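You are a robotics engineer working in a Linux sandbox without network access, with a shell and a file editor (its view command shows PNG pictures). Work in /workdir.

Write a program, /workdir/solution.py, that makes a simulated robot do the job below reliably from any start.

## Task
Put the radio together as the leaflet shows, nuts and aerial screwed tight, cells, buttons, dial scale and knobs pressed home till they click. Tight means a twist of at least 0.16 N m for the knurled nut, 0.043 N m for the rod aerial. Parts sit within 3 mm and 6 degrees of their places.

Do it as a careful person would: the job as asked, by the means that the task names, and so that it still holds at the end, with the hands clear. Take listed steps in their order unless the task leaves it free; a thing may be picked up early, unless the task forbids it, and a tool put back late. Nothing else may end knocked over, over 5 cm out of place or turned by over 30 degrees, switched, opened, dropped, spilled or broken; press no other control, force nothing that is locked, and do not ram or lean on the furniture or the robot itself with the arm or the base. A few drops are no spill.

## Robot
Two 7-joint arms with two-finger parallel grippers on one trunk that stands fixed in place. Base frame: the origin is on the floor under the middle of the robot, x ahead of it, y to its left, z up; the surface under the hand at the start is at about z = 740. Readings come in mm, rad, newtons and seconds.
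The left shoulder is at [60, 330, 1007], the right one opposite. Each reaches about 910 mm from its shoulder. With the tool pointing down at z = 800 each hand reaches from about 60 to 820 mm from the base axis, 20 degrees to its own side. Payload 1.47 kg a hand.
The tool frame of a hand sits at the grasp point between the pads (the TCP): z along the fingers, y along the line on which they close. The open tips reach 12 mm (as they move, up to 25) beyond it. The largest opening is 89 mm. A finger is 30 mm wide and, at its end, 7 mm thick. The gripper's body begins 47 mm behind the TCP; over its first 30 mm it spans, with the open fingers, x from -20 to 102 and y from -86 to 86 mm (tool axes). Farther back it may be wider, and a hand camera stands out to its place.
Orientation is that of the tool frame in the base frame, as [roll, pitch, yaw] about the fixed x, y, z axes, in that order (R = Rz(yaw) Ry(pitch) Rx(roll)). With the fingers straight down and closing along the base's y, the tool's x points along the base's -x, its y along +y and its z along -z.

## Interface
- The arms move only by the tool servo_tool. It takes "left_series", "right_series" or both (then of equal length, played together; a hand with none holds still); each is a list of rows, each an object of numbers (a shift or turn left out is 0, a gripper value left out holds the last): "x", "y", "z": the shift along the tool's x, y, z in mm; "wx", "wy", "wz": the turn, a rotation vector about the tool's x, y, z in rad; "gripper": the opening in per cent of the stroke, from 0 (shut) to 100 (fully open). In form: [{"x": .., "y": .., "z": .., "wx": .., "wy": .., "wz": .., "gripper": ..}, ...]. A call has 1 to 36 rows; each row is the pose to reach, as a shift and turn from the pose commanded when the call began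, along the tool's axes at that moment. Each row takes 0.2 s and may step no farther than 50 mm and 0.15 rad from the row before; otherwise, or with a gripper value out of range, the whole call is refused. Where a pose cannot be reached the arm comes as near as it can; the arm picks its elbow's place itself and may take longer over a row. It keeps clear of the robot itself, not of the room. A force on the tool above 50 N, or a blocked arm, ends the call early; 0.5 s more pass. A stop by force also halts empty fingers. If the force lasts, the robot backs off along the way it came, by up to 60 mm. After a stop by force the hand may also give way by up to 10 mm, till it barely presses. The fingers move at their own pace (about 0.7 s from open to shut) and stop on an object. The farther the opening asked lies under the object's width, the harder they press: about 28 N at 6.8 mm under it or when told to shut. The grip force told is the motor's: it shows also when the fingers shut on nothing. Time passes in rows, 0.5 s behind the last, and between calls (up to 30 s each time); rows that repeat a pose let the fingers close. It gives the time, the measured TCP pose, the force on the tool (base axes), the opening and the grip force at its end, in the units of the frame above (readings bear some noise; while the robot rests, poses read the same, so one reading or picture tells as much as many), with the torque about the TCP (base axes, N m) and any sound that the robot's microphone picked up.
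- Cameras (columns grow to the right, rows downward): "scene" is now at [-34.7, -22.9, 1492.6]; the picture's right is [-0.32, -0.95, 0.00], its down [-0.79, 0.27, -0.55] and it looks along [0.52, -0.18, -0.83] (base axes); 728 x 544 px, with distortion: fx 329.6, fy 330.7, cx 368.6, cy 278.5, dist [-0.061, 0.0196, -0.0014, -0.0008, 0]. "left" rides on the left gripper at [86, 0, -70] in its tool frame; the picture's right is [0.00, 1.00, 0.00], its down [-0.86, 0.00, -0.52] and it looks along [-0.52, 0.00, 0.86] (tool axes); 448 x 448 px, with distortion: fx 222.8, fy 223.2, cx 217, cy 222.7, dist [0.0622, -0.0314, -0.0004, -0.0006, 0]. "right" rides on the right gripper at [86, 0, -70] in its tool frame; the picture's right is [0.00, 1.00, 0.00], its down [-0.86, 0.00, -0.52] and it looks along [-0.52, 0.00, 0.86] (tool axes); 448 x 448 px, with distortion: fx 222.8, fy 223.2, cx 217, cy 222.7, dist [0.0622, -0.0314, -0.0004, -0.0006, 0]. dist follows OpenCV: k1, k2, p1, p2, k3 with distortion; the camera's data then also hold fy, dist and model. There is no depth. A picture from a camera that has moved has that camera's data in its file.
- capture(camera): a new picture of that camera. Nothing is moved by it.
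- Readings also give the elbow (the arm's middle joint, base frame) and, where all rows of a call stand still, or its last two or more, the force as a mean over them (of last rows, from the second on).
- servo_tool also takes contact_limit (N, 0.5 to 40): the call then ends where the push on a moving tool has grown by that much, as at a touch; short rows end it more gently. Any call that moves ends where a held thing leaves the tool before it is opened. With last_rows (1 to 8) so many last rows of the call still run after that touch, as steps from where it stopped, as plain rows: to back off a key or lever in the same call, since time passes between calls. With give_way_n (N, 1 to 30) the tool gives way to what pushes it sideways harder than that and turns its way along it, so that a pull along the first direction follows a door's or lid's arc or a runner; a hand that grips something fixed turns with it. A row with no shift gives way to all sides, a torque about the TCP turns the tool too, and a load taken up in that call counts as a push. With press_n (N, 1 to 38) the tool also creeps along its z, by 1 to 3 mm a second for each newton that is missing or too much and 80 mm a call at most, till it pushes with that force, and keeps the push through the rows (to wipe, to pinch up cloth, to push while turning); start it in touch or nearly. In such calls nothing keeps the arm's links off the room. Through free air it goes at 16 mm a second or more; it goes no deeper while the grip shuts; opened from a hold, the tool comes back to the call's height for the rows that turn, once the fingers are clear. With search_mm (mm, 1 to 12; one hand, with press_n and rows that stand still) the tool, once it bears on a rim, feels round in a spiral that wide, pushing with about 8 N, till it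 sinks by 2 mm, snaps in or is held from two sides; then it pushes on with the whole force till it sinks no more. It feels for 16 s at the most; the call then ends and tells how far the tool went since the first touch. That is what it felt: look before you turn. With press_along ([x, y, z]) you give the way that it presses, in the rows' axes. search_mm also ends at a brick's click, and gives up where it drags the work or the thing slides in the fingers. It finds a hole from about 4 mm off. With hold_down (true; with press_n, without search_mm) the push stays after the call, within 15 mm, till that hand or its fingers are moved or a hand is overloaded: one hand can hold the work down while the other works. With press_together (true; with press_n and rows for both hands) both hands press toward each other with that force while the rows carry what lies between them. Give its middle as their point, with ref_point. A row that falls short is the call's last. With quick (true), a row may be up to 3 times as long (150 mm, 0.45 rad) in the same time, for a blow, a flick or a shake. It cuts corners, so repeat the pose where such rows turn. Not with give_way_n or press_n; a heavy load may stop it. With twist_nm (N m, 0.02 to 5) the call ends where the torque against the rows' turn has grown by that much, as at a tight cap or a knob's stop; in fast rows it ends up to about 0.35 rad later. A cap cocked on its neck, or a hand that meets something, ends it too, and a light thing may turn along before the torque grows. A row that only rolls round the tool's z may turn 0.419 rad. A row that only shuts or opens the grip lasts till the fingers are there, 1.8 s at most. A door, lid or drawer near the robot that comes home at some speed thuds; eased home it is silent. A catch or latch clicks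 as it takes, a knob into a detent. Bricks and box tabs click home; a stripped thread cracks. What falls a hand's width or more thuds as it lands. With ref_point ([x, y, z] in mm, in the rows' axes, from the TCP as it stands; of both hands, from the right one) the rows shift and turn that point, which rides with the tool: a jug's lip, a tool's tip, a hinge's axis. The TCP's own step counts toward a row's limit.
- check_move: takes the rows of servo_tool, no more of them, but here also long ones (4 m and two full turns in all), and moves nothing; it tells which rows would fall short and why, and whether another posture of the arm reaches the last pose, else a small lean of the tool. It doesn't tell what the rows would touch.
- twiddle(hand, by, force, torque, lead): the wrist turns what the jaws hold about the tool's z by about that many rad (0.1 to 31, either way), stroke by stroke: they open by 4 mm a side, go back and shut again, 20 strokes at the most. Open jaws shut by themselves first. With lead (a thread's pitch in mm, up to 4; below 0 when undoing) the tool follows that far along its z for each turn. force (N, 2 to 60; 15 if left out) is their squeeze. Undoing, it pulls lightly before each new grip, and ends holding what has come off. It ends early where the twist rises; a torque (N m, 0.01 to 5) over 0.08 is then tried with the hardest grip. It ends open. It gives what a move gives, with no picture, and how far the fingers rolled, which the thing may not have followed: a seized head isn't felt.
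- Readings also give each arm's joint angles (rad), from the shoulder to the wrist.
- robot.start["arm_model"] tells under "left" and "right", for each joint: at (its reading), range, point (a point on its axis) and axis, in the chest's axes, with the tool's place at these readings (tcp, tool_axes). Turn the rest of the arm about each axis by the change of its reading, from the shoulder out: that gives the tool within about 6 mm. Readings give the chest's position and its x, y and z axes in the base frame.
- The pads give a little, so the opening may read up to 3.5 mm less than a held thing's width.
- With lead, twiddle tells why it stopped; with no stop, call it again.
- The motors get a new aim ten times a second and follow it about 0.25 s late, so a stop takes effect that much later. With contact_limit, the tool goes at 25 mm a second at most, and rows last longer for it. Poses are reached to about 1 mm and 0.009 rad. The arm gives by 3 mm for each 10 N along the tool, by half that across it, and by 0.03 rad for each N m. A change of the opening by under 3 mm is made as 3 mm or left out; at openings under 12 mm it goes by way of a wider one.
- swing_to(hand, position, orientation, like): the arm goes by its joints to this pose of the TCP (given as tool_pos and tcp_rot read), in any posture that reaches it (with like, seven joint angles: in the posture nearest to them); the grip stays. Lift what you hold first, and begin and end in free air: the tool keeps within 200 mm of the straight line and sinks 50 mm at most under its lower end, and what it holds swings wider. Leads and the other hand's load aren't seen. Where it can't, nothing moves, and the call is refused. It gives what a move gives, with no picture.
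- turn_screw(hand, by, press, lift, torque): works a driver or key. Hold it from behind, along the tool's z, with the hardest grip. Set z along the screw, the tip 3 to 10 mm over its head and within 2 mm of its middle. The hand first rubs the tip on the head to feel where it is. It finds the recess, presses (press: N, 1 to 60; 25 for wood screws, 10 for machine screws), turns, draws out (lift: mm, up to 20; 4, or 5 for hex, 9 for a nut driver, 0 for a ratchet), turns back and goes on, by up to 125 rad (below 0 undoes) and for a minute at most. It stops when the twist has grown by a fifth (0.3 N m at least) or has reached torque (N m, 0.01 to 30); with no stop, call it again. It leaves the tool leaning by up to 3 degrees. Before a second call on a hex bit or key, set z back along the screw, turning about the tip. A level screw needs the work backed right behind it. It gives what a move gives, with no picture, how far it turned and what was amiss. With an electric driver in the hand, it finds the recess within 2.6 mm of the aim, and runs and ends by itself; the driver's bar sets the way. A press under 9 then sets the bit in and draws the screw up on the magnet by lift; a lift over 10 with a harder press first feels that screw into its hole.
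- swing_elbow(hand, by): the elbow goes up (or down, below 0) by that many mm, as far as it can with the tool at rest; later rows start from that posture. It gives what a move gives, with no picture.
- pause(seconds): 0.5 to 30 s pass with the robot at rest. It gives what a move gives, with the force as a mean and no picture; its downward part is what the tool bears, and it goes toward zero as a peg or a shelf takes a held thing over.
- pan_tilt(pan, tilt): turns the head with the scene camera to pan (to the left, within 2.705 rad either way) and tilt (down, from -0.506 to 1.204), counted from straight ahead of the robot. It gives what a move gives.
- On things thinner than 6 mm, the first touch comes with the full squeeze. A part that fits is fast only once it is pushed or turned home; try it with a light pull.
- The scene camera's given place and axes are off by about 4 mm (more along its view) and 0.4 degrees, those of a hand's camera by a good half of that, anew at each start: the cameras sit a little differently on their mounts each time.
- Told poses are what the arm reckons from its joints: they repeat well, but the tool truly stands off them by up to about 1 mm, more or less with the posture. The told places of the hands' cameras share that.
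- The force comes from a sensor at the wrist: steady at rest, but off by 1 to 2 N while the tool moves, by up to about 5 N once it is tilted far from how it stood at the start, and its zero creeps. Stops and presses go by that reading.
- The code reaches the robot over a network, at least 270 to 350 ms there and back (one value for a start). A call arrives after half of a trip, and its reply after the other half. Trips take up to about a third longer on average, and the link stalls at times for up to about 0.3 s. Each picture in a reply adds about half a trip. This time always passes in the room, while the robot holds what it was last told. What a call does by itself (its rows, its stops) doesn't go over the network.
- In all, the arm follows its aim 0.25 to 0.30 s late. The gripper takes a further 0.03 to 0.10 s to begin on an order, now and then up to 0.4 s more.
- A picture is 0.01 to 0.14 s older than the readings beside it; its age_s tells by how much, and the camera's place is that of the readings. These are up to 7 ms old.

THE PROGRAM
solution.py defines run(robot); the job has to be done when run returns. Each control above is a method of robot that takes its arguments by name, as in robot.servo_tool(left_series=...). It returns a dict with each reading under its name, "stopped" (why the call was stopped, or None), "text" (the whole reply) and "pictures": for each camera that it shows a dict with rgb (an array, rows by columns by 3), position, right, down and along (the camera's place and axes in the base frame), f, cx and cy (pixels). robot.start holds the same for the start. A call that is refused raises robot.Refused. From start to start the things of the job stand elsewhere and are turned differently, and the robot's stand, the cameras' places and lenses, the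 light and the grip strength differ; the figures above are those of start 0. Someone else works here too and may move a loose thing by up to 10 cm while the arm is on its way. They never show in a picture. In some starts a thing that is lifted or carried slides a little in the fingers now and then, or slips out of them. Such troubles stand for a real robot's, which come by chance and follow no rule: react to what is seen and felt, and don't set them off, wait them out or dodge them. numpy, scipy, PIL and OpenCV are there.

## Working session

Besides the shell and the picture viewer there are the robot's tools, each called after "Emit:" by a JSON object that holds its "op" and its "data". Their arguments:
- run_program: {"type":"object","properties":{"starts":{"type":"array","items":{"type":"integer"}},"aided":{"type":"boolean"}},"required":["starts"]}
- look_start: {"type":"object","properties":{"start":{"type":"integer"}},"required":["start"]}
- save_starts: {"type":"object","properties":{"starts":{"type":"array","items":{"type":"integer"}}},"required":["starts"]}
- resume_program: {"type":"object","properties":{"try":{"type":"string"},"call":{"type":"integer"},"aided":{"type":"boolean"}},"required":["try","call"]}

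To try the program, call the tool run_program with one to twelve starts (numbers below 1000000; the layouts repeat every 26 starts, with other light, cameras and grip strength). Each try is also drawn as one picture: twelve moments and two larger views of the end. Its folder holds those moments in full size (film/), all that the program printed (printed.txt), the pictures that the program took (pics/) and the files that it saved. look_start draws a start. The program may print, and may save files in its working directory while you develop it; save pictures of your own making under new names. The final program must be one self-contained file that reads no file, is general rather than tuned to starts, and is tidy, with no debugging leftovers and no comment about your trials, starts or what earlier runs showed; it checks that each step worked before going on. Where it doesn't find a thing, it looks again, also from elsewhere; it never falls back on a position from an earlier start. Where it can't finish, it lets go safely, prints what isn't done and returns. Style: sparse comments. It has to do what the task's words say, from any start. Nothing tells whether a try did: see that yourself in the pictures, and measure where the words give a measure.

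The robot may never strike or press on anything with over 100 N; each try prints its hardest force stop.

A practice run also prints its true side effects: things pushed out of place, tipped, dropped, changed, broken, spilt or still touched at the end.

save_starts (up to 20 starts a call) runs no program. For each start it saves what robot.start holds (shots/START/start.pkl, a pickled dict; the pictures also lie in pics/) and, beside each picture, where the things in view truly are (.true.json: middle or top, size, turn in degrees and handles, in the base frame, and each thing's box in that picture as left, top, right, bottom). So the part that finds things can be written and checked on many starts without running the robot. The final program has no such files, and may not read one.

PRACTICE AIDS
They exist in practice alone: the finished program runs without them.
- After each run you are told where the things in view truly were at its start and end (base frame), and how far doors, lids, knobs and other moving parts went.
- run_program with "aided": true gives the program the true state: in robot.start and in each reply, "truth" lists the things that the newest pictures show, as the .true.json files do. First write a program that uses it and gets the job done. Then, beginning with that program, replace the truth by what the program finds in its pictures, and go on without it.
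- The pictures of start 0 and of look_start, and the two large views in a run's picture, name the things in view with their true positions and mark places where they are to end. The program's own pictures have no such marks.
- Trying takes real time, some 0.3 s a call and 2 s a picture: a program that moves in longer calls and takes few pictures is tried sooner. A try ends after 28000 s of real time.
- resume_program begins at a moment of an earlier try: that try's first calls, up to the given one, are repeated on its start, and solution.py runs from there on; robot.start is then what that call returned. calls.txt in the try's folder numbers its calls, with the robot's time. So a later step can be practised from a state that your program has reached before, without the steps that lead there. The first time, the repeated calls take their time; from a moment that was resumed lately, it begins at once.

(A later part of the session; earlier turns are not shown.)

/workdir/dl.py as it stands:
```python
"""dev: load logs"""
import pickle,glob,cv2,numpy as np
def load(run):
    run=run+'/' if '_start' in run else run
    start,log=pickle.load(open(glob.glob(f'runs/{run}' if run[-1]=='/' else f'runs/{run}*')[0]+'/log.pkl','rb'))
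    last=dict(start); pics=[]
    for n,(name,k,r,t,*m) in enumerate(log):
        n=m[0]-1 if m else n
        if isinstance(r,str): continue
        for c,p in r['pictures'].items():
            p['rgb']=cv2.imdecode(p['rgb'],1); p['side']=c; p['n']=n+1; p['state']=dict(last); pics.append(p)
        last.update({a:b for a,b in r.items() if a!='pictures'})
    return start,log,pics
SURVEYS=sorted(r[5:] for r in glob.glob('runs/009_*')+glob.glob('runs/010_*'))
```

```bash
cd /workdir && sed -n 1,250p src/90_job.py
```

```text
# ---------------------------------------------------------------- the job

SURVEY = {'right': [((460, -160, 990), 0), ((530, -160, 970), 31), ((680, -400, 970), 31), ((460, -400, 990), 0), ((460, -640, 990), 0), ((550, -640, 970), 31)],
          'left': [((460, 200, 990), 0), ((570, 200, 970), 31), ((680, -20, 970), 31), ((460, -20, 990), 0)]}
ASIDES = ((-75, 0, -25), (-70, 0, -70), (0, 70, -40), (0, -70, -40), (-50, 0, -110), (0, 0, -60))
FLANKS = ((-45, 85, -10), (-45, -85, -10), (-45, 60, -50), (-45, -60, -50), (0, 70, -40), (0, -70, -40))
PROBES = ((0, 0), (1.2, 0), (-1.2, 0), (0, 1), (0, -1), (2.4, 0), (-2.4, 0), (1.2, 1.2), (-1.2, -1.2), (1.2, -1.2), (-1.2, 1.2))
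TWISTS = {'nut': 0.16, 'aerial': 0.043}
ATTEMPTS = 6
HEIGHTS = {'chassis': TABLE, 'panel': TABLE + 88.8}


class Job:
    def __init__(self, robot):
        self.robot, self.world, self.steps = robot, World(), leaflet_steps()
        self.left, self.right = Hand(robot, 'left', self.world), Hand(robot, 'right', self.world)
        self.left.other, self.right.other = self.hands = self.right, self.left

    # ---- looking

    def overview(self):
        views = []
        for hand in self.hands:
            sway = RANDOM.uniform(-1, 1, 3) * (0, 90, 0) * (self.world.doubt > 0)
            targets = [tool_pose(point + sway, 0, pitch) for point, pitch in SURVEY[hand.side]]
            views += [hand.look(T) for T, strain in zip(targets, hand.solve(targets)[1]) if np.isfinite(strain)]
        return views

    def survey(self):
        world = self.world
        views = self.overview()
        world.measure_table(views)
        for view in views:
            view.cover([])
        world.discover(world.things[:len(LARGE)], views)
        marks = [thing for thing in world.besides() if thing.kind in ('chassis', 'cabinet', 'panel', 'tray')]
        for thing in marks:
            thing.pose = levelled(thing.pose)
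        for hand in self.hands:
            fit(marks, [view for view in views if view.arm is hand], (), (4, 3, 2, 1.5, 1.2), (3, 3, 0.01, 1e-4, 1e-4, 0.03), True)
            print(hand.side, step_between(np.eye(4), hand.mount) * [1, 1, 1, 1e3, 1e3, 1e3])  # dev
        for view in views:
            view.cover(world.besides())
        world.discover(world.things[len(LARGE):], views)
        print('survey', ' | '.join(f'{t.kind} {t.quality:.2f} ' + ('' if t.pose is None else str(t.middle.round().astype(int).tolist())) for t in world.things))  # dev

    def calibrate(self):
        """Finds how the right camera sits on its mount, from all round the chassis."""
        chassis, views, sights = self.world.first('chassis'), [], []
        for _ in range(4):
            options = self.right.viewpoints(chassis.middle - 30 * Z, 215, (0,), ignore=[chassis])
            target, sight = next(((T, s) for T, s in options if all(s @ other < 0.92 for other in sights)), (None, None))
            if target is not None:
                views.append(self.right.look(target))
                sights.append(sight)
        ways = [settle(Thing('chassis', chassis.pose @ S), views, self.world.besides(chassis)) for S in spins(Z, 2)]
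        print('ways', [round(way.quality, 2) for way in ways])  # dev
        chassis.pose = max(ways, key=lambda way: way.quality).pose
        quality = fit([chassis], views, self.world.besides(chassis), (5, 4, 3, 2, 1.5, 1.5, 1.2, 1.2), (4, 4, 0.01, 1e-4, 1e-4, 0.03), True, 0.25)
        print('calibrate', len(views), quality, step_between(np.eye(4), self.right.mount) * [1, 1, 1, 1e3, 1e3, 1e3], chassis.pose[:3, 3], heading(chassis.pose[:3, 0]))  # dev
        chassis.mounted = True

    def locate(self, thing, views, radius=40):
        """Whether the pictures show the thing within a radius of where it was."""
        for view in views:
            view.cover(self.world.besides(thing))
        before = thing.pose
        found = self.world.find(thing, views, around(thing.middle, radius + thing.shape.radius), GOOD, 0.7)
        print('  locate', thing.kind, found, round(thing.quality, 2), thing.middle, 'moved', apply(thing.pose, thing.shape.middle) - apply(before, thing.shape.middle), 'tilt', round(leaning(thing.pose @ pose(R=DOWN)), 1))  # dev
        return found

    def hunt(self, thing):
        """Looks for a thing near where it was, then all over the table."""
        if thing.pose is not None:
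            point = np.r_[thing.middle[:2], TABLE + 10]
            hand = self.right if point[1] < 0 else self.left
            views, sights = [], []
            for _ in range(3):
                options = hand.viewpoints(point, 260, ignore=[thing])
                target, sight = next(((T, s) for T, s in options if all(s @ other < 0.9 for other in sights)), (None, None))
                if target is not None:
                    views.append(hand.look(target))
                    sights.append(sight)
                    if self.locate(thing, views, 150):
                        return
        views = self.overview()
        thing.pose = None
        for view in views:
            view.cover(self.world.besides())
        self.world.discover([thing], views)
        if thing.pose is None:
            raise Trouble(f'the {thing.kind} is nowhere to be seen')

    def sight_radio(self, step, views):
        """Fits the chassis or the panel, and moves all that is mounted along with it."""
        base = self.world.first(step.base)
        before, others = base.pose, self.world.besides(base)

        def attempt(T):
            for _ in range(3):
                self.world.move_radio(base, levelled(T, HEIGHTS[step.base]))
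                seen = Thing(base.kind, base.pose, base.shape)
                quality = fit([seen], views, others, (5, 4, 3, 2, 1.5, 1.2), (3, 3, 0.3, 0.003, 0.003, 0.03), sway=0.05)[0]
                T = seen.pose
                if np.abs(apply(T, base.shape.corners) - apply(base.pose, base.shape.corners)).max() < 2:
                    break
            return quality, T

        quality, T = attempt(before)
        for spread, enough in (((8, 8, 0, 0, 0, 0.08), max(0.42, 0.8 * base.quality)), ((40, 40, 0, 0, 0, 0.25), 0.33)):
            if quality < enough:
                for view in views:
                    view.cover([thing for thing in others if not thing.mounted])
                starts = scatter(np.tile(levelled(before, HEIGHTS[step.base]), (5, 1, 1)), base.shape, spread)
                quality, T = max([(quality + 0.02, T), *map(attempt, climb(base.shape, starts, views, spread, 10, 30, 500))], key=lambda find: find[0])
                print('  radio searched', round(quality, 2))  # dev
        self.world.move_radio(base, T if quality > 0.3 else before)
        print('  radio', round(quality, 2), (step_between(before, base.pose) * [1, 1, 1, 1e3, 1e3, 1e3])[[0, 1, 2, 5]])  # dev
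        if quality <= 0.3:
            raise Trouble('the radio is not where it was')
        base.quality = quality

    def sight_load(self, hand, view):
        """Measures how the part sits in the fingers."""
        thing = hand.held
        free, others = Thing(thing.kind, thing.pose), self.world.besides(thing)
        slid = fit([free], [view], others, (8, 6, 5, 4, 3, 2, 1.5, 1.2), (2, 0.3, 3, 0.01, 0.1, 0.01), sway=0.02, axes=view.tool[:3, :3])[0]
        sight = unit(thing.middle - view.pose[:3, 3])
        across = unit(np.cross(view.tool[:3, 1], sight))
        axes = np.c_[across, np.cross(sight, across), sight]
        kept = fit([thing], [view], others, (3, 2, 1.5, 1.2), (0.15, 0.15, 0.02, 0.002, 0.001, 0.002), sway=0.02, axes=axes)[0]
        M = pose(thing.shape.middle)
        print('  load', round(kept, 2), step_between(hand.grip @ M, inv(view.tool) @ thing.pose @ M)[:3], 'free', round(slid, 2), step_between(hand.grip @ M, inv(view.tool) @ free.pose @ M) * [1, 1, 1, 1e3, 1e3, 1e3], np.round(colour_fit(thing, [view])[0], 1))  # dev
        if slid > kept + 0.05:
            thing.pose = free.pose
        hand.grip = inv(view.tool) @ thing.pose

    # ---- picking up

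    def seatings(self, step):
        """For each of a step's holds that the right hand can use at the radio: its cost and the best turn of the part."""
        base, options = self.world.first('chassis').pose @ pose(Z * (HEIGHTS[step.base] - TABLE)), list(itertools.product(step.holds, step.turns))
        cost = sum(self.right.solve([base @ pose(Z * height) @ step.seat @ S @ hold for hold, S in options])[1] for height in (0, step.entry + 60)) / 2
        cost = cost.reshape(len(step.holds), -1)
        radio = [thing for thing in self.world.things if thing.mounted or thing is step.thing]
        room = [self.right.clearance([base @ step.seat @ step.turns[row.argmin()] @ hold], step.width, radio, 5) for hold, row in zip(step.holds, cost)]
        return [(row.min() + leaning(step.seat @ hold) / 15 + 5 - max(free, -5), hold) for hold, row, free in zip(step.holds, cost, room) if np.isfinite(row.min())]

    def direct_offers(self, step, T, seatings):
        parts = [T @ S for S in SYMMETRY.get(step.kind, [np.eye(4)])]
        return [(cost + leaning(part @ hold) / 15, part @ hold, part, step.width) for cost, hold in seatings for part in parts if leaning(part @ hold) < 40]

    def grasp(self, thing, plan):
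        """Takes the thing with the hold that the plan gives once it has been seen from close by; False if there is none."""
        hold = plan(None)
        for _ in range(4):
            if hold is None:
                return False
            hand, tool = hold.hand, hold.tool
            tips = apply(tool, Z * 24)
            over = max(40, ((apply(thing.pose, thing.shape.corners) - tips) @ upward(tool)).max() + 22)
            hover = shifted(tool, upward(tool) * over) @ pose((-5, 0, -8))
            asides = [hover @ pose(offset) for offset in (FLANKS if thing.kind in BOARDS else ASIDES)]
            asides = [T for T, strain in zip(asides, hand.solve(asides)[1]) if np.isfinite(strain) and hand.clearance([T]) > 12]
            hand.open_to(max(hold.opening, 30))
            views = [hand.look(T) for T in (*asides[:1 + (thing.kind in BOARDS)], hover)]
            if not self.locate(thing, views):
                if not self.locate(thing, views[-1:], 120):
                    self.hunt(thing)
                hold = plan(None)
                continue
            hold = plan(tool)
            if hold and hold.hand is hand and gap(hold.tool, tool)[0] < 25 and gap(hold.tool, tool)[1] < 25:
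                break
        else:
            raise Trouble(f'the {thing.kind} does not stay in sight')
        above = shifted(hold.tool, upward(hold.tool) * (over - 12))
        hand.glide(above, opening=hold.opening)
        try:
            if hand.touch(hold.tool, 5) > 2.5:
                raise Trouble(f'the fingers met something over the {thing.kind}')
            hand.close_on(thing, hold)
        except Trouble:
            hand.open_to(hold.opening)
            hand.glide(above)
            raise
        return True

    def lift(self, hand):
        up = upward(hand.aim)
        hand.glide(*(shifted(hand.aim, up * height) for height in (4, 12, 40)))

    def loose_hold(self, thing, near=None):
        offers = loose_offers(thing)
        return min(filter(None, (hand.best_hold(offers, near) for hand in self.hands)), key=lambda hold: hold.cost, default=None)

    def fetch(self, step):
        """Carries a part that cannot be taken as it lies to a free spot where it can."""
        thing = step.thing
        print('  fetch', thing.kind)  # dev
        if not self.grasp(thing, lambda near: self.loose_hold(thing, near)):
            raise Trouble(f'no hand can get at the {thing.kind}')
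        hand = self.right if self.right.held else self.left
        self.lift(hand)
        self.set_down(hand, step)

    def make_room(self, step):
        """Moves a part out of the way early where the finished radio would box it in."""
        chassis, thing = self.world.first('chassis'), step.thing
        if thing.pose is None or chassis.shape.distance(apply(inv(chassis.pose), [thing.middle]))[0] > 120 + thing.shape.radius:
            return
        now = self.loose_hold(thing)
        chassis.shape = shape_of('radio')
        later = self.loose_hold(thing)
        chassis.shape = shape_of('chassis')
        print('  room', thing.kind, now and round(now.cost, 1), later and round(later.cost, 1))  # dev
        if now and (not later or later.cost > now.cost + 2.5):
            self.fetch(step)

    def free_spots(self, thing):
        spots = np.array([(x, y, TABLE) for x in range(270, 620, 30) for y in range(-780, 120, 30)], float)
        others = self.world.besides(thing)
        room = np.min([other.shape.distance(apply(inv(other.pose), spots + Z * max(5, lowest(other) + 3 - TABLE))) for other in others], axis=0)
        room = np.minimum(room, self.world.from_edge(spots)) - thing.shape.radius
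        cost = np.maximum(70 - room, 0) / 15 + np.linalg.norm(spots[:, :2] - (400, -150), axis=1) / 300
        return [(cost[k], spots[k]) for k in np.argsort(cost) if room[k] > 15]

    def set_down(self, hand, step):
        thing, seatings = hand.held, self.seatings(step)
        _, way, drop = ways_down(thing, hand.grip)[0]
        spots = self.free_spots(thing)[:40]
        way = shifted(way, -apply(way, thing.shape.middle) * (1, 1, 0) + Z * (drop - apply(way, thing.shape.corners)[:, 2].min()))
        options = [(cost, pose(spot) @ yaw) for cost, spot in spots for yaw in spins(Z, 12)]
        costs = hand.solve([T @ way @ inv(hand.grip) for _, T in options])[1] + [cost for cost, _ in options]
        chosen = None
        for k in np.argsort(costs)[:min(40, np.isfinite(costs).sum())]:
            target = options[k][1] @ way @ inv(hand.grip)
            if hand.clearance([shifted(target, Z * height) for height in (8, 30)], hand.width + 16, limit=6) > 4:
                chosen = target if chosen is None else chosen
                if self.taker(step).best_hold(self.offers(step, options[k][1] @ pose(Z * -thing.shape.low[2]), seatings)):
                    chosen = target
                    break
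        if chosen is None:
            raise Trouble(f'there is no room to put the {thing.kind} down')
        hand.go(shifted(chosen, Z * 30))
        hand.glide(shifted(chosen, Z * 10))
        hand.touch(shifted(chosen, -1.0 * Z), 2.5, 2)
        hand.let_go(hand.width + 16)
        hand.glide(shifted(hand.aim, Z * (thing.shape.radius + 25)))
```

```bash
cd /workdir && sed -n 251,480p src/90_job.py; cat build.py devlog.py show.sh ed.py
```

```text
    def taker(self, step):
        return self.left if step.kind == 'speaker' else self.right

    def offers(self, step, T, seatings):
        """Holds on a part lying at T from which it gets to its seat without being put down."""
        if step.kind == 'speaker':
            return [(leaning(T @ hold) / 15, T @ hold, T, 26.2) for hold in holding((0, 0, 13.5), 26.2, (0, 90, 180, 270))]
        return self.direct_offers(step, T, seatings)

    def hand_over(self, step, seatings):
        """The left hand turns the part upright in the air, and the right one takes it from there."""
        left, right, thing = self.left, self.right, step.thing
        options = [(cost, pose((x, y, 950)) @ yaw @ turn(X, tilt) @ pose(R=step.seat[:3, :3]) @ pose(-thing.shape.middle), hold, S)
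                   for x, y in ((450, -120), (450, -220)) for tilt in (0, 30) for yaw in spins(Z, 12) for cost, hold in seatings for S in SYMMETRY.get(step.kind, [np.eye(4)])]
        givers, takers = [T @ S @ inv(left.grip) for _, T, _, S in options], [T @ hold for _, T, hold, _ in options]
        costs = left.solve(givers)[1] + right.solve(takers)[1] + [option[0] for option in options]
        for k in np.argsort(costs)[:np.isfinite(costs).sum()]:
            relative = inv(takers[k]) @ givers[k]
            points = apply(relative, np.r_[WRIST.face, fingers(round(left.width)).face])
            if min(WRIST.distance(points).min(), fingers(round(step.width + 18)).distance(points).min()) > 6:
                break
        else:
            raise Trouble(f'the hands cannot pass the {thing.kind} between them')
        print('  meet', costs[k], givers[k][:3, 2], givers[k][:3, 0], takers[k][:3, 0])  # dev
        right.rest()
        left.go(givers[k])
        _, _, hold, S = options[k]
        thing.pose, left.grip = thing.pose @ inv(S), left.grip @ inv(S)
        right.open_to(step.width + 18)
        views = [right.look(thing.pose @ hold @ pose(offset)) for offset in ((-50, 0, -90), (0, 0, -45))]
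        before = thing.pose
        quality = fit([thing], views, left.body(), (8, 6, 5, 4, 3, 2, 1.5, 1.2), (4, 4, 4, 0.05, 0.05, 0.05))[0]
        print('  passed', quality, step_between(before, thing.pose) * [1, 1, 1, 1e3, 1e3, 1e3])  # dev
        taken = Hold(0, right, thing.pose @ hold, thing.pose, step.width, step.width + 18)
        right.glide(taken.tool @ pose(-30 * Z))
        if right.touch(taken.tool, 5) > 2.5:
            raise Trouble(f'the right hand met something on the way to the {thing.kind}')
        right.close_on(thing, taken)
        left.let_go(left.width + 16)
        left.glide(left.aim @ pose(-60 * Z))
        left.rest()
        thing.pose = right.tool @ right.grip

    def take(self, step):
        """Gets the step's part into the right hand."""
        thing, seatings = step.thing, self.seatings(step)
        if not seatings:
            raise Trouble(f'the place of the {thing.kind} is out of reach')
        hand = self.taker(step)
        if thing.kind == 'cabinet':
            self.check_front(thing)
        for _ in range(4):
            if thing.pose is None:
                self.hunt(thing)
            if self.grasp(thing, lambda near: hand.best_hold(self.offers(step, thing.pose, seatings), near)):
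                self.lift(hand)
                return self.hand_over(step, seatings) if hand is self.left else None
            self.fetch(step)
        raise Trouble(f'the {thing.kind} cannot be held as its place asks')

    # ---- putting in

    def place(self, step):
        hand, thing, base = self.right, step.thing, self.world.first(step.base)
        seats = [step.seat @ S for S in step.turns]
        seat = seats[np.argmin(hand.solve([base.pose @ T @ inv(hand.grip) for T in seats])[1])]

        def target(height):
            return base.pose @ pose(Z * height) @ seat @ inv(hand.grip)

        high = max(step.entry + 22, TABLE + 128 - apply(base.pose @ seat, thing.shape.corners)[:, 2].min())
        hand.go(target(high))
        view = hand.look()
        self.sight_load(hand, view)
        self.sight_radio(step, [view])
        hand.go(target(high - 5))
        if hand.touch(target(step.entry + 6), 4) > 2:
            raise Trouble(f'the {thing.kind} met something over its place')
        for dx, dy in PROBES:
            view = hand.look()
            self.sight_load(hand, view)
            self.sight_radio(step, [view])
            hand.creep(shifted(target(step.entry + 3), hand.aim[:3, :3] @ (dx, dy, 0)))
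            print('  at entry', dx, dy, step_between(target(step.entry + 3), hand.tool) @ np.kron(np.eye(2), base.pose[:3, :3]) * [1, 1, 1, 1e3, 1e3, 1e3])  # dev
            left = hand.touch(shifted(hand.aim, Z * (step.short - step.entry - 4.5)), 5, 2) - 1.5
            print('  down', round(left, 1), step_between(target(step.short), hand.tool) @ np.kron(np.eye(2), base.pose[:3, :3]) * [1, 1, 1, 1e3, 1e3, 1e3], hand.force)  # dev
            if left < 1.5:
                return
            hand.glide(shifted(hand.aim, Z * (step.entry + 6 - step.short - left)), step=5)
        raise Trouble(f'the {thing.kind} does not go in')

    def check_front(self, thing):
        """Looks at one of the cabinet's long sides to tell its front from its back."""
        for target, sight in itertools.islice(self.right.viewpoints(thing.middle, 220, ignore=[thing]), 30):
            if abs(sight @ thing.pose[:3, 1]) > 0.45:
                views = [self.right.look(target)]
                if self.locate(thing, views, 120) and facing(thing, views) > 0.03:
                    return
        raise Trouble(f'the front of the {thing.kind} cannot be made out')

    def fit_part(self, step):
        hand, thing, base = self.right, step.thing, self.world.first(step.base)
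        if not thing.mounted:
            if hand.held is not thing:
                self.take(step)
            self.place(step)
            if step.finish == 'screw':
                self.screw(step)
            hand.let_go(step.width + step.play)
            thing.pose, thing.mounted = base.pose @ step.seat, True
            way = upward(hand.aim) if step.kind != 'cell' else Z
            hand.glide(shifted(hand.aim, way * 8), shifted(hand.aim, way * max(30, TABLE + 150 - hand.aim[2, 3])), step=20)
        if step.finish == 'press':
            self.press(step)
        self.inspect(step)
        if step.kind == 'cabinet':
            self.world.close_up()

    def screw(self, step):
        hand, twist = self.right, TWISTS[step.kind]
        hand.held = None
        for _ in range(5):
            if hand.call('twiddle', hand='right', by=30, lead=1.0, torque=twist)['stopped']:
                break
        rest = self.twist_felt(hand.aim)
        hand.servo([hand.aim] * 3, 0)
        for _ in range(10):
            felt = self.twist_felt(hand.aim @ turn(Z, 1.5)) - rest
            print('  twist', round(felt, 3))  # dev
            if felt > 1.2 * twist + 0.01:
                break

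    def twist_felt(self, target):
        replies = [self.right.servo([target] * 2), *(self.right.call('pause', seconds=0.5) for _ in range(2))]
        self.right.aim = target
        return np.mean([reply['right_wrist_torque'][2] for reply in replies])

    def press(self, step):
        hand, thing, base = self.right, step.thing, self.world.first(step.base)
        hand.open_to(0)
        top = apply(step.seat, (0, 0, thing.shape.high[2]))
        spot = top * (0.9, 1, 1) if step.kind == 'cell' else top
        targets = [base.pose @ T for T in holding(spot, 0, (0, 90, 180, 270))]
        costs = [gap(T, hand.tool)[1] / 90 - min(hand.clearance([T], ignore=[thing]), 4) for T in targets] + hand.solve(targets)[1]
        target = targets[np.argmin(costs)]
        hand.go(shifted(target, Z * max(25, TABLE + 150 - target[2, 3])))
        hand.touch(shifted(target, -2 * Z), 4)
        print('  pressing from', hand.tool[2, 3] - target[2, 3])  # dev
        for force in (18, 28, 38):
            reply = hand.servo([hand.aim] * 3, press_n=force)
            print('  pressed', force, hand.tool[2, 3] - target[2, 3], hand.force)  # dev
            if 'snap' in reply['text'] or 'click' in reply['text']:
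                break
        hand.glide(shifted(target, Z * max(25, TABLE + 150 - target[2, 3])))

    def inspect(self, step):
        thing, base = step.thing, self.world.first(step.base)
        view = self.right.look()
        self.sight_radio(step, [view])
        seen, kept = Thing(thing.kind, thing.pose), Thing(thing.kind, thing.pose)
        quality = fit([seen], [view], self.world.besides(thing), (5, 4, 3, 2, 1.5, 1.2), (2, 2, 3, 0.05, 0.05, 0.05), sway=0.02)[0]
        tight = fit([kept], [view], self.world.besides(thing), (3, 2, 1.5, 1.2), (0.2, 0.2, 0.1, 0.002, 0.002, 0.002), sway=0.02)[0]
        print('  inspect', round(tight, 2), round(quality, 2), step_between(step.seat, inv(base.pose) @ seen.pose) * [1, 1, 1, 1e3, 1e3, 1e3])  # dev

    # ---- the whole job

    def recover(self, step, attempt):
        """Gets back to a state from which a step can be tried again."""
        for hand in self.hands:
            if hand.held and (hand is self.left or attempt % 2 == 0):
                hand.go(shifted(hand.aim, Z * max(10, TABLE + 180 - hand.aim[2, 3])))
                self.set_down(hand, step)
        if not step.thing.mounted and not self.right.held:
            self.hunt(step.thing)

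    def persist(self, action, step):
        for attempt in range(ATTEMPTS):
            self.world.doubt = attempt / 2
            try:
                if attempt:
                    self.recover(step, attempt)
                return action(step)
            except Trouble as trouble:
                print(f'{step.kind}: {trouble}')
        raise Trouble(f'the {step.kind} could not be fitted')

    def assign(self):
        """Gives each step a part of its kind, those near the chassis first."""
        chassis = self.world.first('chassis')
        things = sorted(self.world.things, key=lambda thing: np.inf if thing.pose is None else np.linalg.norm(thing.middle - chassis.middle))
        for step in self.steps:
            step.thing = next(thing for thing in things if thing.kind == step.kind)
            things.remove(step.thing)

    def prepare(self):
        self.survey()
        self.calibrate()
        self.assign()
        for step in self.steps:
            if step.base == 'panel' or step.kind == 'panel':
                self.persist(self.make_room, step)

    def do(self, step):
        self.persist(self.fit_part, step)
        step.done = True

    def withdraw(self):
        """Puts down what the hands still hold and takes them out of the way."""
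        for hand in self.hands:
            try:
                if hand.held:
                    self.set_down(hand, next(step for step in self.steps if step.thing is hand.held))
                hand.rest()
            except Trouble as trouble:
                print(trouble)


def run(robot):
    job = Job(robot)
    try:
        job.prepare()
        for step in job.steps:
            job.do(step)
    except Trouble as trouble:
        print(trouble)
    job.withdraw()
    missing = [step.kind for step in job.steps if not step.done]
    print('Not done: ' + ', '.join(missing) if missing else 'The radio is put together.')
"""build.py final | build.py [until] [run state] [experiment file]"""
import sys,glob,pickle,zlib,base64
src=''.join(open(f).read() for f in sorted(glob.glob('src/*.py')))
a=sys.argv[1:]
if a[:1]==['final']:
    src=''.join(l for l in src.splitlines(True) if not l.rstrip().endswith('# dev'))
else:
    resume=None
    if len(a)>2:
        run=sorted(glob.glob(f'runs/{a[1]}*'))[0]
        start,states=pickle.load(open(run+'/states.pkl','rb')); s=dict(states[a[2]],start=start,step=int(a[2].split('r')[0].rstrip('h')),again='r' in a[2])
        resume=base64.b64encode(zlib.compress(pickle.dumps(s))).decode(); print('resume',run,'call',s['n'])
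    src+=f'\n\nUNTIL = {a[0] if a else 99}\nRESUME = {resume!r}\n'+open('devlog.py').read()+(open(a[3]).read() if len(a)>3 else '')
open('solution.py','w').write(src); compile(src,'solution.py','exec')


# ================================================================ development harness
import pickle as _pickle, time as _time, traceback as _tb, base64 as _b64, zlib as _zlib
np.set_printoptions(precision=2, suppress=True, linewidth=200)
_say, _lines = print, []


def print(*a, **k):
    _lines.append(' '.join(str(x) for x in a))


_KNOWN = ('clock', 'left_', 'right_', 'chest ', 'head pan')


class _Log:
    def __init__(s, robot, start, n):
        s._r, s.start, s.Refused, s.log, s.n, s.last = robot, start, robot.Refused, [], n, dict(robot.start)

    def __getattr__(s, name):
        def call(**k):
            t = _time.time(); s.n += 1
            try:
                r = getattr(s._r, name)(**k)
            except s.Refused as e:
                s.log.append((name, k, 'refused: ' + str(e), 0, s.n)); print(f'    [{s.n}] {name} REFUSED {e}'); raise
            q = {a: b for a, b in r.items() if a != 'pictures'}
            things = [(th.kind, th.pose, th.mounted) for th in JOB.world.things] if name == 'capture' and JOB else None
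            q['pictures'] = {c: {**{a: (cv2.imencode('.png', b)[1] if a == 'rgb' else b) for a, b in p.items()}, 'things': things, 'mount': getattr(JOB, c).mount if JOB and c != 'scene' else None} for c, p in r.get('pictures', {}).items()}
            s.log.append((name, k, q, _time.time() - t, s.n))
            if name == 'capture':
                print(f'    [{s.n}] capture', k['camera'])
            else:
                s.last.update(q)
                side = k.get('hand') or ('left' if 'left_series' in k else 'right')
                rows = k.get(side + '_series', [])
                extra = ' | '.join(l for l in r['text'].split('\n') if not l.startswith(_KNOWN) and 'joints allow' not in l)
                opts = {a: b for a, b in k.items() if a not in ('left_series', 'right_series', 'hand', 'position', 'orientation', 'like', 'press_along')}
                print(f'    [{s.n}] {r["clock"]} {name[:5]} {side[0]} {len(rows) or ""}', opts or '', f'g{rows[0]["gripper"] * .888:.0f}' if rows and 'gripper' in rows[0] else '',
                      r[side + '_tool_pos'], 'F', r[side + '_force'], 'w', r[side + '_gripper_width'], extra)
            return r
        return call


def _state(job):
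    things = job.world.things
    return dict(n=LOG.n, table=job.world.table, things=[(t.kind, t.pose, t.mounted, t.quality) for t in things], steps=[s.thing and things.index(s.thing) for s in job.steps],
                hands={h.side: dict(mount=h.mount, cast=h.cast, eyes=h.eyes[-40:], aim=h.aim, grip=h.grip, held_width=h.held_width, held=h.held and things.index(h.held)) for h in (job.left, job.right)},
                last={a: b for a, b in LOG.last.items() if a not in ('pictures', 'truth')})


JOB, STATES, _init, _do, _place, _run = None, {}, Job.__init__, Job.do, Job.place, run


def _new_init(self, robot):
    global JOB
    _init(self, robot); JOB = self


class _Stop(BaseException):
    pass


def _new_do(self, step):
    k = self.steps.index(step)
    STATES[str(k)] = _state(self)
    if k >= UNTIL:
        raise _Stop
    print(f'=== {k} {step.kind} at call {LOG.n}')
    return _do(self, step)


def _new_place(self, step):
    STATES.setdefault(f'{self.steps.index(step)}h', _state(self))
    return _place(self, step)


RECORDS, _look, _locate, _load, _radio = [], Hand.look, Job.locate, Job.sight_load, Job.sight_radio


def _new_look(self, target=None):
    view = _look(self, target); view.n = LOG.n
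    return view


def _record(how, thing, views):
    RECORDS.append((how, JOB.world.things.index(thing), [v.n for v in views], [(t.kind, t.pose, t.mounted) for t in JOB.world.things]))


def _new_locate(self, thing, views, *a, **k):
    r = _locate(self, thing, views, *a, **k)
    if r: _record('locate', thing, views)
    return r


def _new_load(self, hand, view):
    r = _load(self, hand, view); _record('load', hand.held, [view])
    return r


def _new_radio(self, step, views):
    r = _radio(self, step, views); _record('radio', self.world.first(step.base), views)
    return r


def _new_recover(self, step, attempt):
    STATES[f'{self.steps.index(step)}r{attempt}'] = _state(self)
    return _recover(self, step, attempt)


def _new_inspect(self, step):
    try:
        return _inspect(self, step)
    finally:
        RECORDS.append(('inspect', JOB.world.things.index(step.thing), [LOG.n], [(t.kind, t.pose, t.mounted) for t in JOB.world.things]))


_recover, Job.recover, _inspect, Job.inspect = Job.recover, _new_recover, Job.inspect, _new_inspect
Hand.look, Job.locate, Job.sight_load, Job.sight_radio = _new_look, _new_locate, _new_load, _new_radio
Job.__init__, Job.do, Job.place = _new_init, _new_do, _new_place


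def run(robot):
    global LOG
    t = _time.time(); c = _time.process_time()
    saved = RESUME and _pickle.loads(_zlib.decompress(_b64.b64decode(RESUME)))
    LOG = _Log(robot, {**saved['start'], **saved['last']} if saved else robot.start, saved['n'] if saved else 0)
    try:
        if saved:
            LOG.last = dict(LOG.start); LOG.start = saved['start']
            job = Job(LOG); things = job.world.things; job.world.table = saved.get('table', np.round(saved['things'][0][1][:2, 3] + (36, -263)))
            for th, (_, T, m, q) in zip(things, saved['things']):
                th.pose, th.mounted, th.quality = (None if T is None else pose(T[:3, 3], rot(rotvec(T[:3, :3])))), m, q
            if job.world.first('cabinet').mounted: job.world.close_up() if job.world.first('cabinet').pose is not None and not job.world.first('panel').mounted else setattr(job.world.first('chassis'), 'shape', shape_of('case'))
            for s, k in zip(job.steps, saved['steps']):
                s.thing = None if k is None else things[k]
            for s in job.steps:
                s.thing = s.thing or next(t for t in things if t.kind == s.kind and all(t is not o.thing for o in job.steps))
            for h in (job.left, job.right):
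                h.__dict__.update(saved['hands'][h.side]); h.held = None if h.held is None else things[h.held]; h.read(saved['last'])
            if 'experiment' in globals():
                experiment(job)
            else:
                if saved['again']: job.recover(job.steps[saved['step']], 1)
                for step in job.steps[saved['step']:]:
                    job.do(step)
                job.withdraw()
        else:
            _run(LOG)
    except _Stop:
        pass
    except Exception:
        print('\n'.join(l for l in _tb.format_exc().split('\n')[-14:] if '^^' not in l)); _say(_tb.format_exc()[-120:])
    finally:
        open('dev.txt', 'w').write('\n'.join(_lines) + '\n')
        _say(sum(s.done for s in JOB.steps), 'done;', ' / '.join(l[:70] for l in _lines if ': the ' in l[:20] or l.startswith('Not'))[:400], '; real', round(_time.time() - t), 'cpu', round(_time.process_time() - c), 'calls', LOG.n, 'in calls', round(sum(l[3] for l in LOG.log)))
        _pickle.dump(({a: b for a, b in LOG.start.items() if a != 'pictures'}, LOG.log), open('log.pkl', 'wb'))
        _pickle.dump(RECORDS, open('records.pkl', 'wb'))
        _pickle.dump(({a: b for a, b in LOG.start.items() if a != 'pictures'}, STATES), open('states.pkl', 'wb'))
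#!/bin/bash
# show.sh run [from-pattern] : compact view of dev.txt (ALL=1 shows plain moves too)
f=$(ls -d runs/$1* | head -1)/dev.txt
if [ -n "$2" ]; then sed -n "/$2/,${3:+/$3/}${3:-\$}p" $f 2>/dev/null || sed -n "/$2/,/$3/p" $f; else cat $f; fi | grep -v '\] capture\|^STEP' | 
 sed -e "s/contact_limit/cl/; s/[{}',]//g; s/  */ /g; s/stopped in row \([0-9]*\) ([a-z]* hand): the force on the tool changed by as much as was asked.*got/TOUCH \1/; s/; the commanded pose is now//; s/\[ /[/g; s/ \]/]/g" |
 if [ -n "$ALL" ]; then cat; else grep -v '^ \[[0-9]*\] .* w [-0-9.]* $'; fi | cut -c1-${W:-220}
import os
def sub(f,a,b,n=1):
    f=f if os.path.exists(f) else [g for g in ('src/'+x for x in os.listdir('src')) if g[4:].startswith(f)][0]
    s=open(f).read(); assert s.count(a)>=1,(f,a); assert n==0 or s.count(a)==1,('many',f,a); open(f,'w').write(s.replace(a,b))
```

```bash
cd /workdir && ls; ls runs | tail -20; cat ov.py loc.py mf.py dz.py t6.py; ls runs/026_start5 runs/026_start5/film; cat runs/026_start5/printed.txt | head -50
```

```text
ba.py
build.py
cam.py
devlog.py
dl.py
dv.py
dz.py
e1.py
e2.py
e3.py
e4.py
e5.py
e6.py
e7.py
ed.py
f1.py
f2.py
f3.py
lf.py
loc.py
mf.py
mont.py
ortho.py
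ov.py
pics
q.py
runs
shots
show.sh
solution.py
src
start0
t1.py
t10.py
t2.py
t3.py
t4.py
t5.py
t6.py
t7.py
t8.py
t9.py
tab.py
tmp
xlib.py
018_start0
019_start0
020_start0
021_start0
022_start0
023_start0
024_start0
025_start0
026_start1
026_start10
026_start11
026_start12
026_start2
026_start3
026_start4
026_start5
026_start6
026_start7
026_start8
026_start9
"""ov.py run n[:kinds] ... : overlays of the believed poses (as of the next capture if +) on logged pictures"""
from dz import *
run=sys.argv[1]; ims=[]; size=int(sys.argv[2])
for a in sys.argv[3:]:
    n,*k=a.split(':'); w,arms,vs=replay(run,(int(n),)); v=vs[0]; kinds=k[0].split(',') if k else []
    ths=[t for t in w.besides() if any(t.kind.startswith(x) for x in kinds) and v.shows(t.middle,t.shape.radius)]
    ims.append(label(overlay(v,ths,size if ths else size/448,others=[t for t in w.besides() if t not in ths],whole=not ths,pad=14),n))
sheet(ims)
"""loc.py run kind n,n,.. [size]: redo a locate offline and draw it"""
from dz import *
ims=[]
for spec in sys.argv[2:]:
    kind,ns=spec.split(':'); ns=tuple(map(int,ns.split(',')))
    w,arms,vs=replay(sys.argv[1],ns); c=[t for t in w.besides() if t.kind.startswith(kind) and not t.mounted] or [t for t in w.besides() if t.kind.startswith(kind)]
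    t=min(c,key=lambda t:np.linalg.norm(t.middle-vs[-1].tool[:3,3])); T=t.pose
    for v in vs: v.cover(w.besides(t))
    ok=w.find(t,vs,around(t.middle,40+t.shape.radius),GOOD,.7); print(kind,ok,round(t.quality,2),t.middle,step_between(T,t.pose)*[1,1,1,1e3,1e3,1e3])
    ims+=[label(overlay(v,[t],440,others=w.besides(t),pad=12),v.n) for v in vs]
sheet(ims)
"""parametric refinement of a part's model from recorded fits"""
from dz import *
def groups(runs,kind,hows=('locate','load'),most=40):
    out=[]
    for run in runs:
        for path in sorted(glob.glob(f'runs/{run}*')):
            name=path[5:]; recs=[r for r in pickle.load(open(path+'/records.pkl','rb')) if r[3][r[1]][0]==kind and r[0] in hows]
            if not recs: continue
            ns=sorted({n for r in recs for n in r[2]}); w,arms,vs=replay(name,tuple(ns)); V={v.n:v for v in vs}
            for how,k,n,things in recs:
                ths=[Thing(a,T) for a,T,m in things]; t=ths[k]
                if all(x in V for x in n): out.append((how,t,[V[x] for x in n],[o for o in ths if o is not t and o.pose is not None],name))
    return out[::max(1,len(out)//most)]
def refine(G,build,params,rounds=(3,2,1.5,1.5,1.2),prior=1.5,show=True):
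    names=list(params); p=np.array([params[k] for k in names],float); p0=p.copy()
    corners=lambda p:np.concatenate([s for s,_ in build(**dict(zip(names,p)))])
    for window in rounds:
        solids=build(**dict(zip(names,p))); size=np.ptp(corners(p),axis=0).max(); shape=Shape(solids,max(1.2,size/60))
        D=np.stack([(corners(p+.01*e)-corners(p))/.01 for e in np.eye(len(p))],-1)
        De=D[shape.edge_ends[:,0]]*(1-shape.edge_share[:,None,None])+D[shape.edge_ends[:,1]]*shape.edge_share[:,None,None]
        A=np.eye(len(p))/prior**2; b=-(p-p0)/prior**2; Q=[]
        for how,t,views,others,_ in G:
            t.shape=shape; flat=how!='load' and abs(abs(t.pose[2,:3]).max()-1)<1e-5
            free=np.array((3,3,.3,1e-3,1e-3,.1) if flat else (1,1,1,.03,.03,.03))
            Q.append(fit([t],views,others,(window+1,window),free,sway=.2)[0])
            if Q[-1]<.3: continue
            m=len(p)+6+3*len(views); H=np.diag(np.r_[np.zeros(len(p)),free**-2.,np.full(3*len(views),.25**-2)]); g=np.zeros(m)
            for k,v in enumerate(views):
                i=v.visible_edges(shape,t.pose,others)
                if not len(i): continue
                pts=apply(t.pose,shape.edge[i]); pull,off,st,ln=v.match(v.pose,pts,shape.along[i]@t.pose[:3,:3].T*shape.edge_length[i,None],window)
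                J=np.zeros((len(i),m)); J[:,:len(p)]=np.einsum('ni,nip->np',pull@t.pose[:3,:3],De[i]); J[:,len(p):len(p)+6]=np.c_[pull,np.cross(pts-t.middle,pull)]; J[:,len(p)+6+3*k:][:,:3]=-pull
                wt=st*ln/(1+(off/(.4*window))**2); H+=(J.T*wt)@J; g+=(J.T*wt)@off
            n=len(p); K=H[:n,n:]@np.linalg.inv(H[n:,n:]); A+=H[:n,:n]-K@H[n:,:n]; b+=g[:n]-K@g[n:]
        p=p+np.linalg.solve(A,b)
        if show: print(window,np.mean(Q).round(3),dict(zip(names,p.round(2).tolist())))
    print('sd',np.sqrt(np.diag(np.linalg.inv(A))))
def draw(G,n=10,size=350,out='tmp/a.png'):
    sheet([label(overlay(v,[t],size,others=o,pad=8),f'{name[:3]} {v.n}') for how,t,vs,o,name in G for v in vs][:n],out)
"""dev: load the sources and logs"""
import time,json,sys,glob,pickle
for _f in sorted(glob.glob('src/*.py')): exec(compile(open(_f).read(),_f,'exec'))
import dl
from PIL import Image
np.set_printoptions(precision=2,suppress=True,linewidth=200)
class FakeRobot:
    class Refused(Exception): pass
    def __init__(s,start): s.start=start
def views_of(run,sel=None):
    start,log,pics=dl.load(run); r=FakeRobot(start); arms={s:Arm(r,s) for s in ('left','right')}; vs=[]
    for p in pics[:sel]:
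        if p['side']=='scene': continue
        a=arms[p['side']]; a.read(p['state']); v=View(a,p); v.n=p['n']; vs.append(v)
    return arms,vs
NAMES={'radio chassis':'chassis','transformer':'transformer','square speaker':'speaker','amplifier board':'amplifier','tuner board':'tuner','ferrite rod':'rod','radio cabinet':'cabinet','control panel':'panel','carrying handle':'handle','radio cell':'cell','knurled nut':'nut','red band button':'red button','yellow band button':'yellow button','blue band button':'blue button'}
def truth(s):
    out=[]
    for c in ('scene','right','left'):
        for t in json.load(open(f'shots/{s%26}/pics/000_{c}.true.json'))['things']:
            k=(NAMES.get(t['name'],t['name']),tuple(t['centre']),t['yaw'],t['tilt'])
            if k not in out: out.append(k)
    return out
def truth_things(s,flat=True):
    out=[]
    for kind,c,yaw,tilt in truth(s):
        if flat and abs(tilt-(90 if kind=='speaker' else 0))>3.5: continue
        th=Thing(kind); R=turn(Z,yaw); th.pose=pose(c)@R@pose(-th.shape.middle); out.append(th)
    return out
def overlay(v,things,s=3,gain=1.2,pad=8,others=(),whole=False,rotate=False):
    u=[v.project(apply(t.pose,t.shape.edge[v.visible_edges(t.shape,t.pose,[o for o in (*things,*others) if o is not t])])) for t in things]
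    u=np.concatenate(u) if u else np.zeros((0,2))
    if whole or not len(u): a,b=np.array([0,0]),np.array([448,400])
    else: a=np.maximum(u.min(0).astype(int)-pad,0); b=np.minimum(u.max(0).astype(int)+pad,448)
    if s>20: s=s/max(b-a)
    im=cv2.resize(v.rgb[a[1]:b[1],a[0]:b[0]],None,fx=s,fy=s,interpolation=cv2.INTER_CUBIC); im=np.clip(im*gain,0,255).astype(np.uint8)
    for q in ((u-a+.5)*s-.5): cv2.circle(im,tuple(np.round(q*16).astype(int).tolist()),int(min(12,4+3*s)),(0,255,255),-1,cv2.LINE_AA,4)
    return im[::-1,::-1] if rotate else im
def sheet(ims,out='tmp/a.png',width=1800):
    x=y=h=0;W=np.zeros((6000,width,3),np.uint8)
    for im in ims:
        im=im[:,:width]
        if x+im.shape[1]>width: x=0;y+=h+2;h=0
        W[y:y+im.shape[0],x:x+im.shape[1]]=im; x+=im.shape[1]+2;h=max(h,im.shape[0])
    Image.fromarray(W[:y+h]).save(out)
def label(im,text):
    im=np.ascontiguousarray(im); cv2.putText(im,str(text),(2,12),0,.42,(255,0,255),1,cv2.LINE_AA); return im
def replay(run,ns):
    """views with the world and mount as they were when each was taken"""
    start,log,pics=dl.load(run); r=FakeRobot(start); w=World(); arms={s:Hand(r,s,w) for s in('left','right')}; vs=[]
    arms['left'].other,arms['right'].other=arms['right'],arms['left']
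    for p in pics:
        a=arms[p['side']]
        if p['n'] in ns or a.cast is None:
            a.read(p['state']); v=View(a,p); v.n=p['n']
            if p['n'] in ns:
                vs.append(v); a.mount=p['mount']
                for t,(k,T,m) in zip(w.things,p['things']): t.pose,t.mounted=T,m
                if w.things[0].pose is not None: w.table=w.things[0].pose[:2,3]+(36,-263)
                if w.things[2].mounted and w.things[2].pose is None: w.things[4].shape=shape_of('case')
    return w,arms,vs
"""offline survey on logged runs: t6.py run..."""
from dz import *
ims=[]
for run in sys.argv[1:]:
    s=int(run.split('start')[1]); start,log,pics=dl.load(run); job=Job(FakeRobot(start)); w=job.world; vs=[]; tr=truth(s); t0=time.time(); out=[]
    for p in pics[:10]:
        a=getattr(job,p['side']); a.read(p['state']); v=View(a,p); v.n=p['n']; vs.append(v)
    job.overview=lambda:vs; import dz; dz.print=lambda *a:None; job.survey(); del dz.print
    for th in w.things:
        if th.pose is None: out.append(th.kind+' NONE'); continue
        e=min([np.linalg.norm(th.middle-k[1]) for k in tr if k[0]==th.kind]+[1e9]); yaw=''
        if th.kind in('chassis','panel','cabinet'):
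            d=(heading(th.pose[:3,0])-[k[2] for k in tr if k[0]==th.kind][0]+180)%360-180
            if abs(d)>3: yaw=f' YAW{d:.0f}'
        if th.quality<.36 and th.kind!='leaflet' or 10<e<1e8 or yaw: out.append(f"{th.kind} {th.quality:.2f} "+(f'e{e:.0f}' if e<1e8 else str(th.middle.round()))+yaw)
    L=w.first('leaflet'); print(s,round(time.time()-t0),'table',(w.table-w.first('tray').middle[:2]).round(),'leaflet',(L.middle[:2]-w.table).round(),round(heading(L.pose[:3,0])),round(L.quality,2),' | '.join(out),flush=True)
    v=max(vs,key=lambda v:unit(L.middle-v.pose[:3,3])@v.pose[:3,2]); ims.append(label(overlay(v,[L],.66,whole=True),s))
    pickle.dump(([(t.kind,t.pose) for t in w.things],w.table),open(f'tmp/world_{s}.pkl','wb'))
sheet(ims,'tmp/a.png' if s%2 else 'tmp/b.png')
runs/026_start5:
calls.txt
dev.txt
film
film.png
log.pkl
pics
printed.txt
records.pkl
solution.py
states.pkl

runs/026_start5/film:
00_0s.png
01_27s.png
02_80s.png
03_106s.png
04_136s.png
05_175s.png
06_232s.png
07_295s.png
08_370s.png
09_459s.png
10_600s.png
11_723s.png
8 done; rod: the fingers met something over the rod / rod: the fingers met something over the rod / rod: the fingers met something over the rod / cabinet: the front of the cabinet cannot be made out / cabinet: the front of the cabinet cannot be made out / cabinet: the front of the cabinet cannot be made out / cabinet: the front of the cabinet cannot be made out / cabinet: the front of the cabinet cannot b ; real 679 cpu 54 calls 407 in calls 512
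```

```bash
cd /workdir && ls start0 start0/pics; ls shots | head -40
```

```text
start0:
pics

start0/pics:
000_left.json
000_left.png
000_right.json
000_right.png
000_scene.json
000_scene.png
0
1
10
11
12
13
14
15
16
17
18
19
2
20
21
22
23
24
25
3
4
5
6
7
8
9
```

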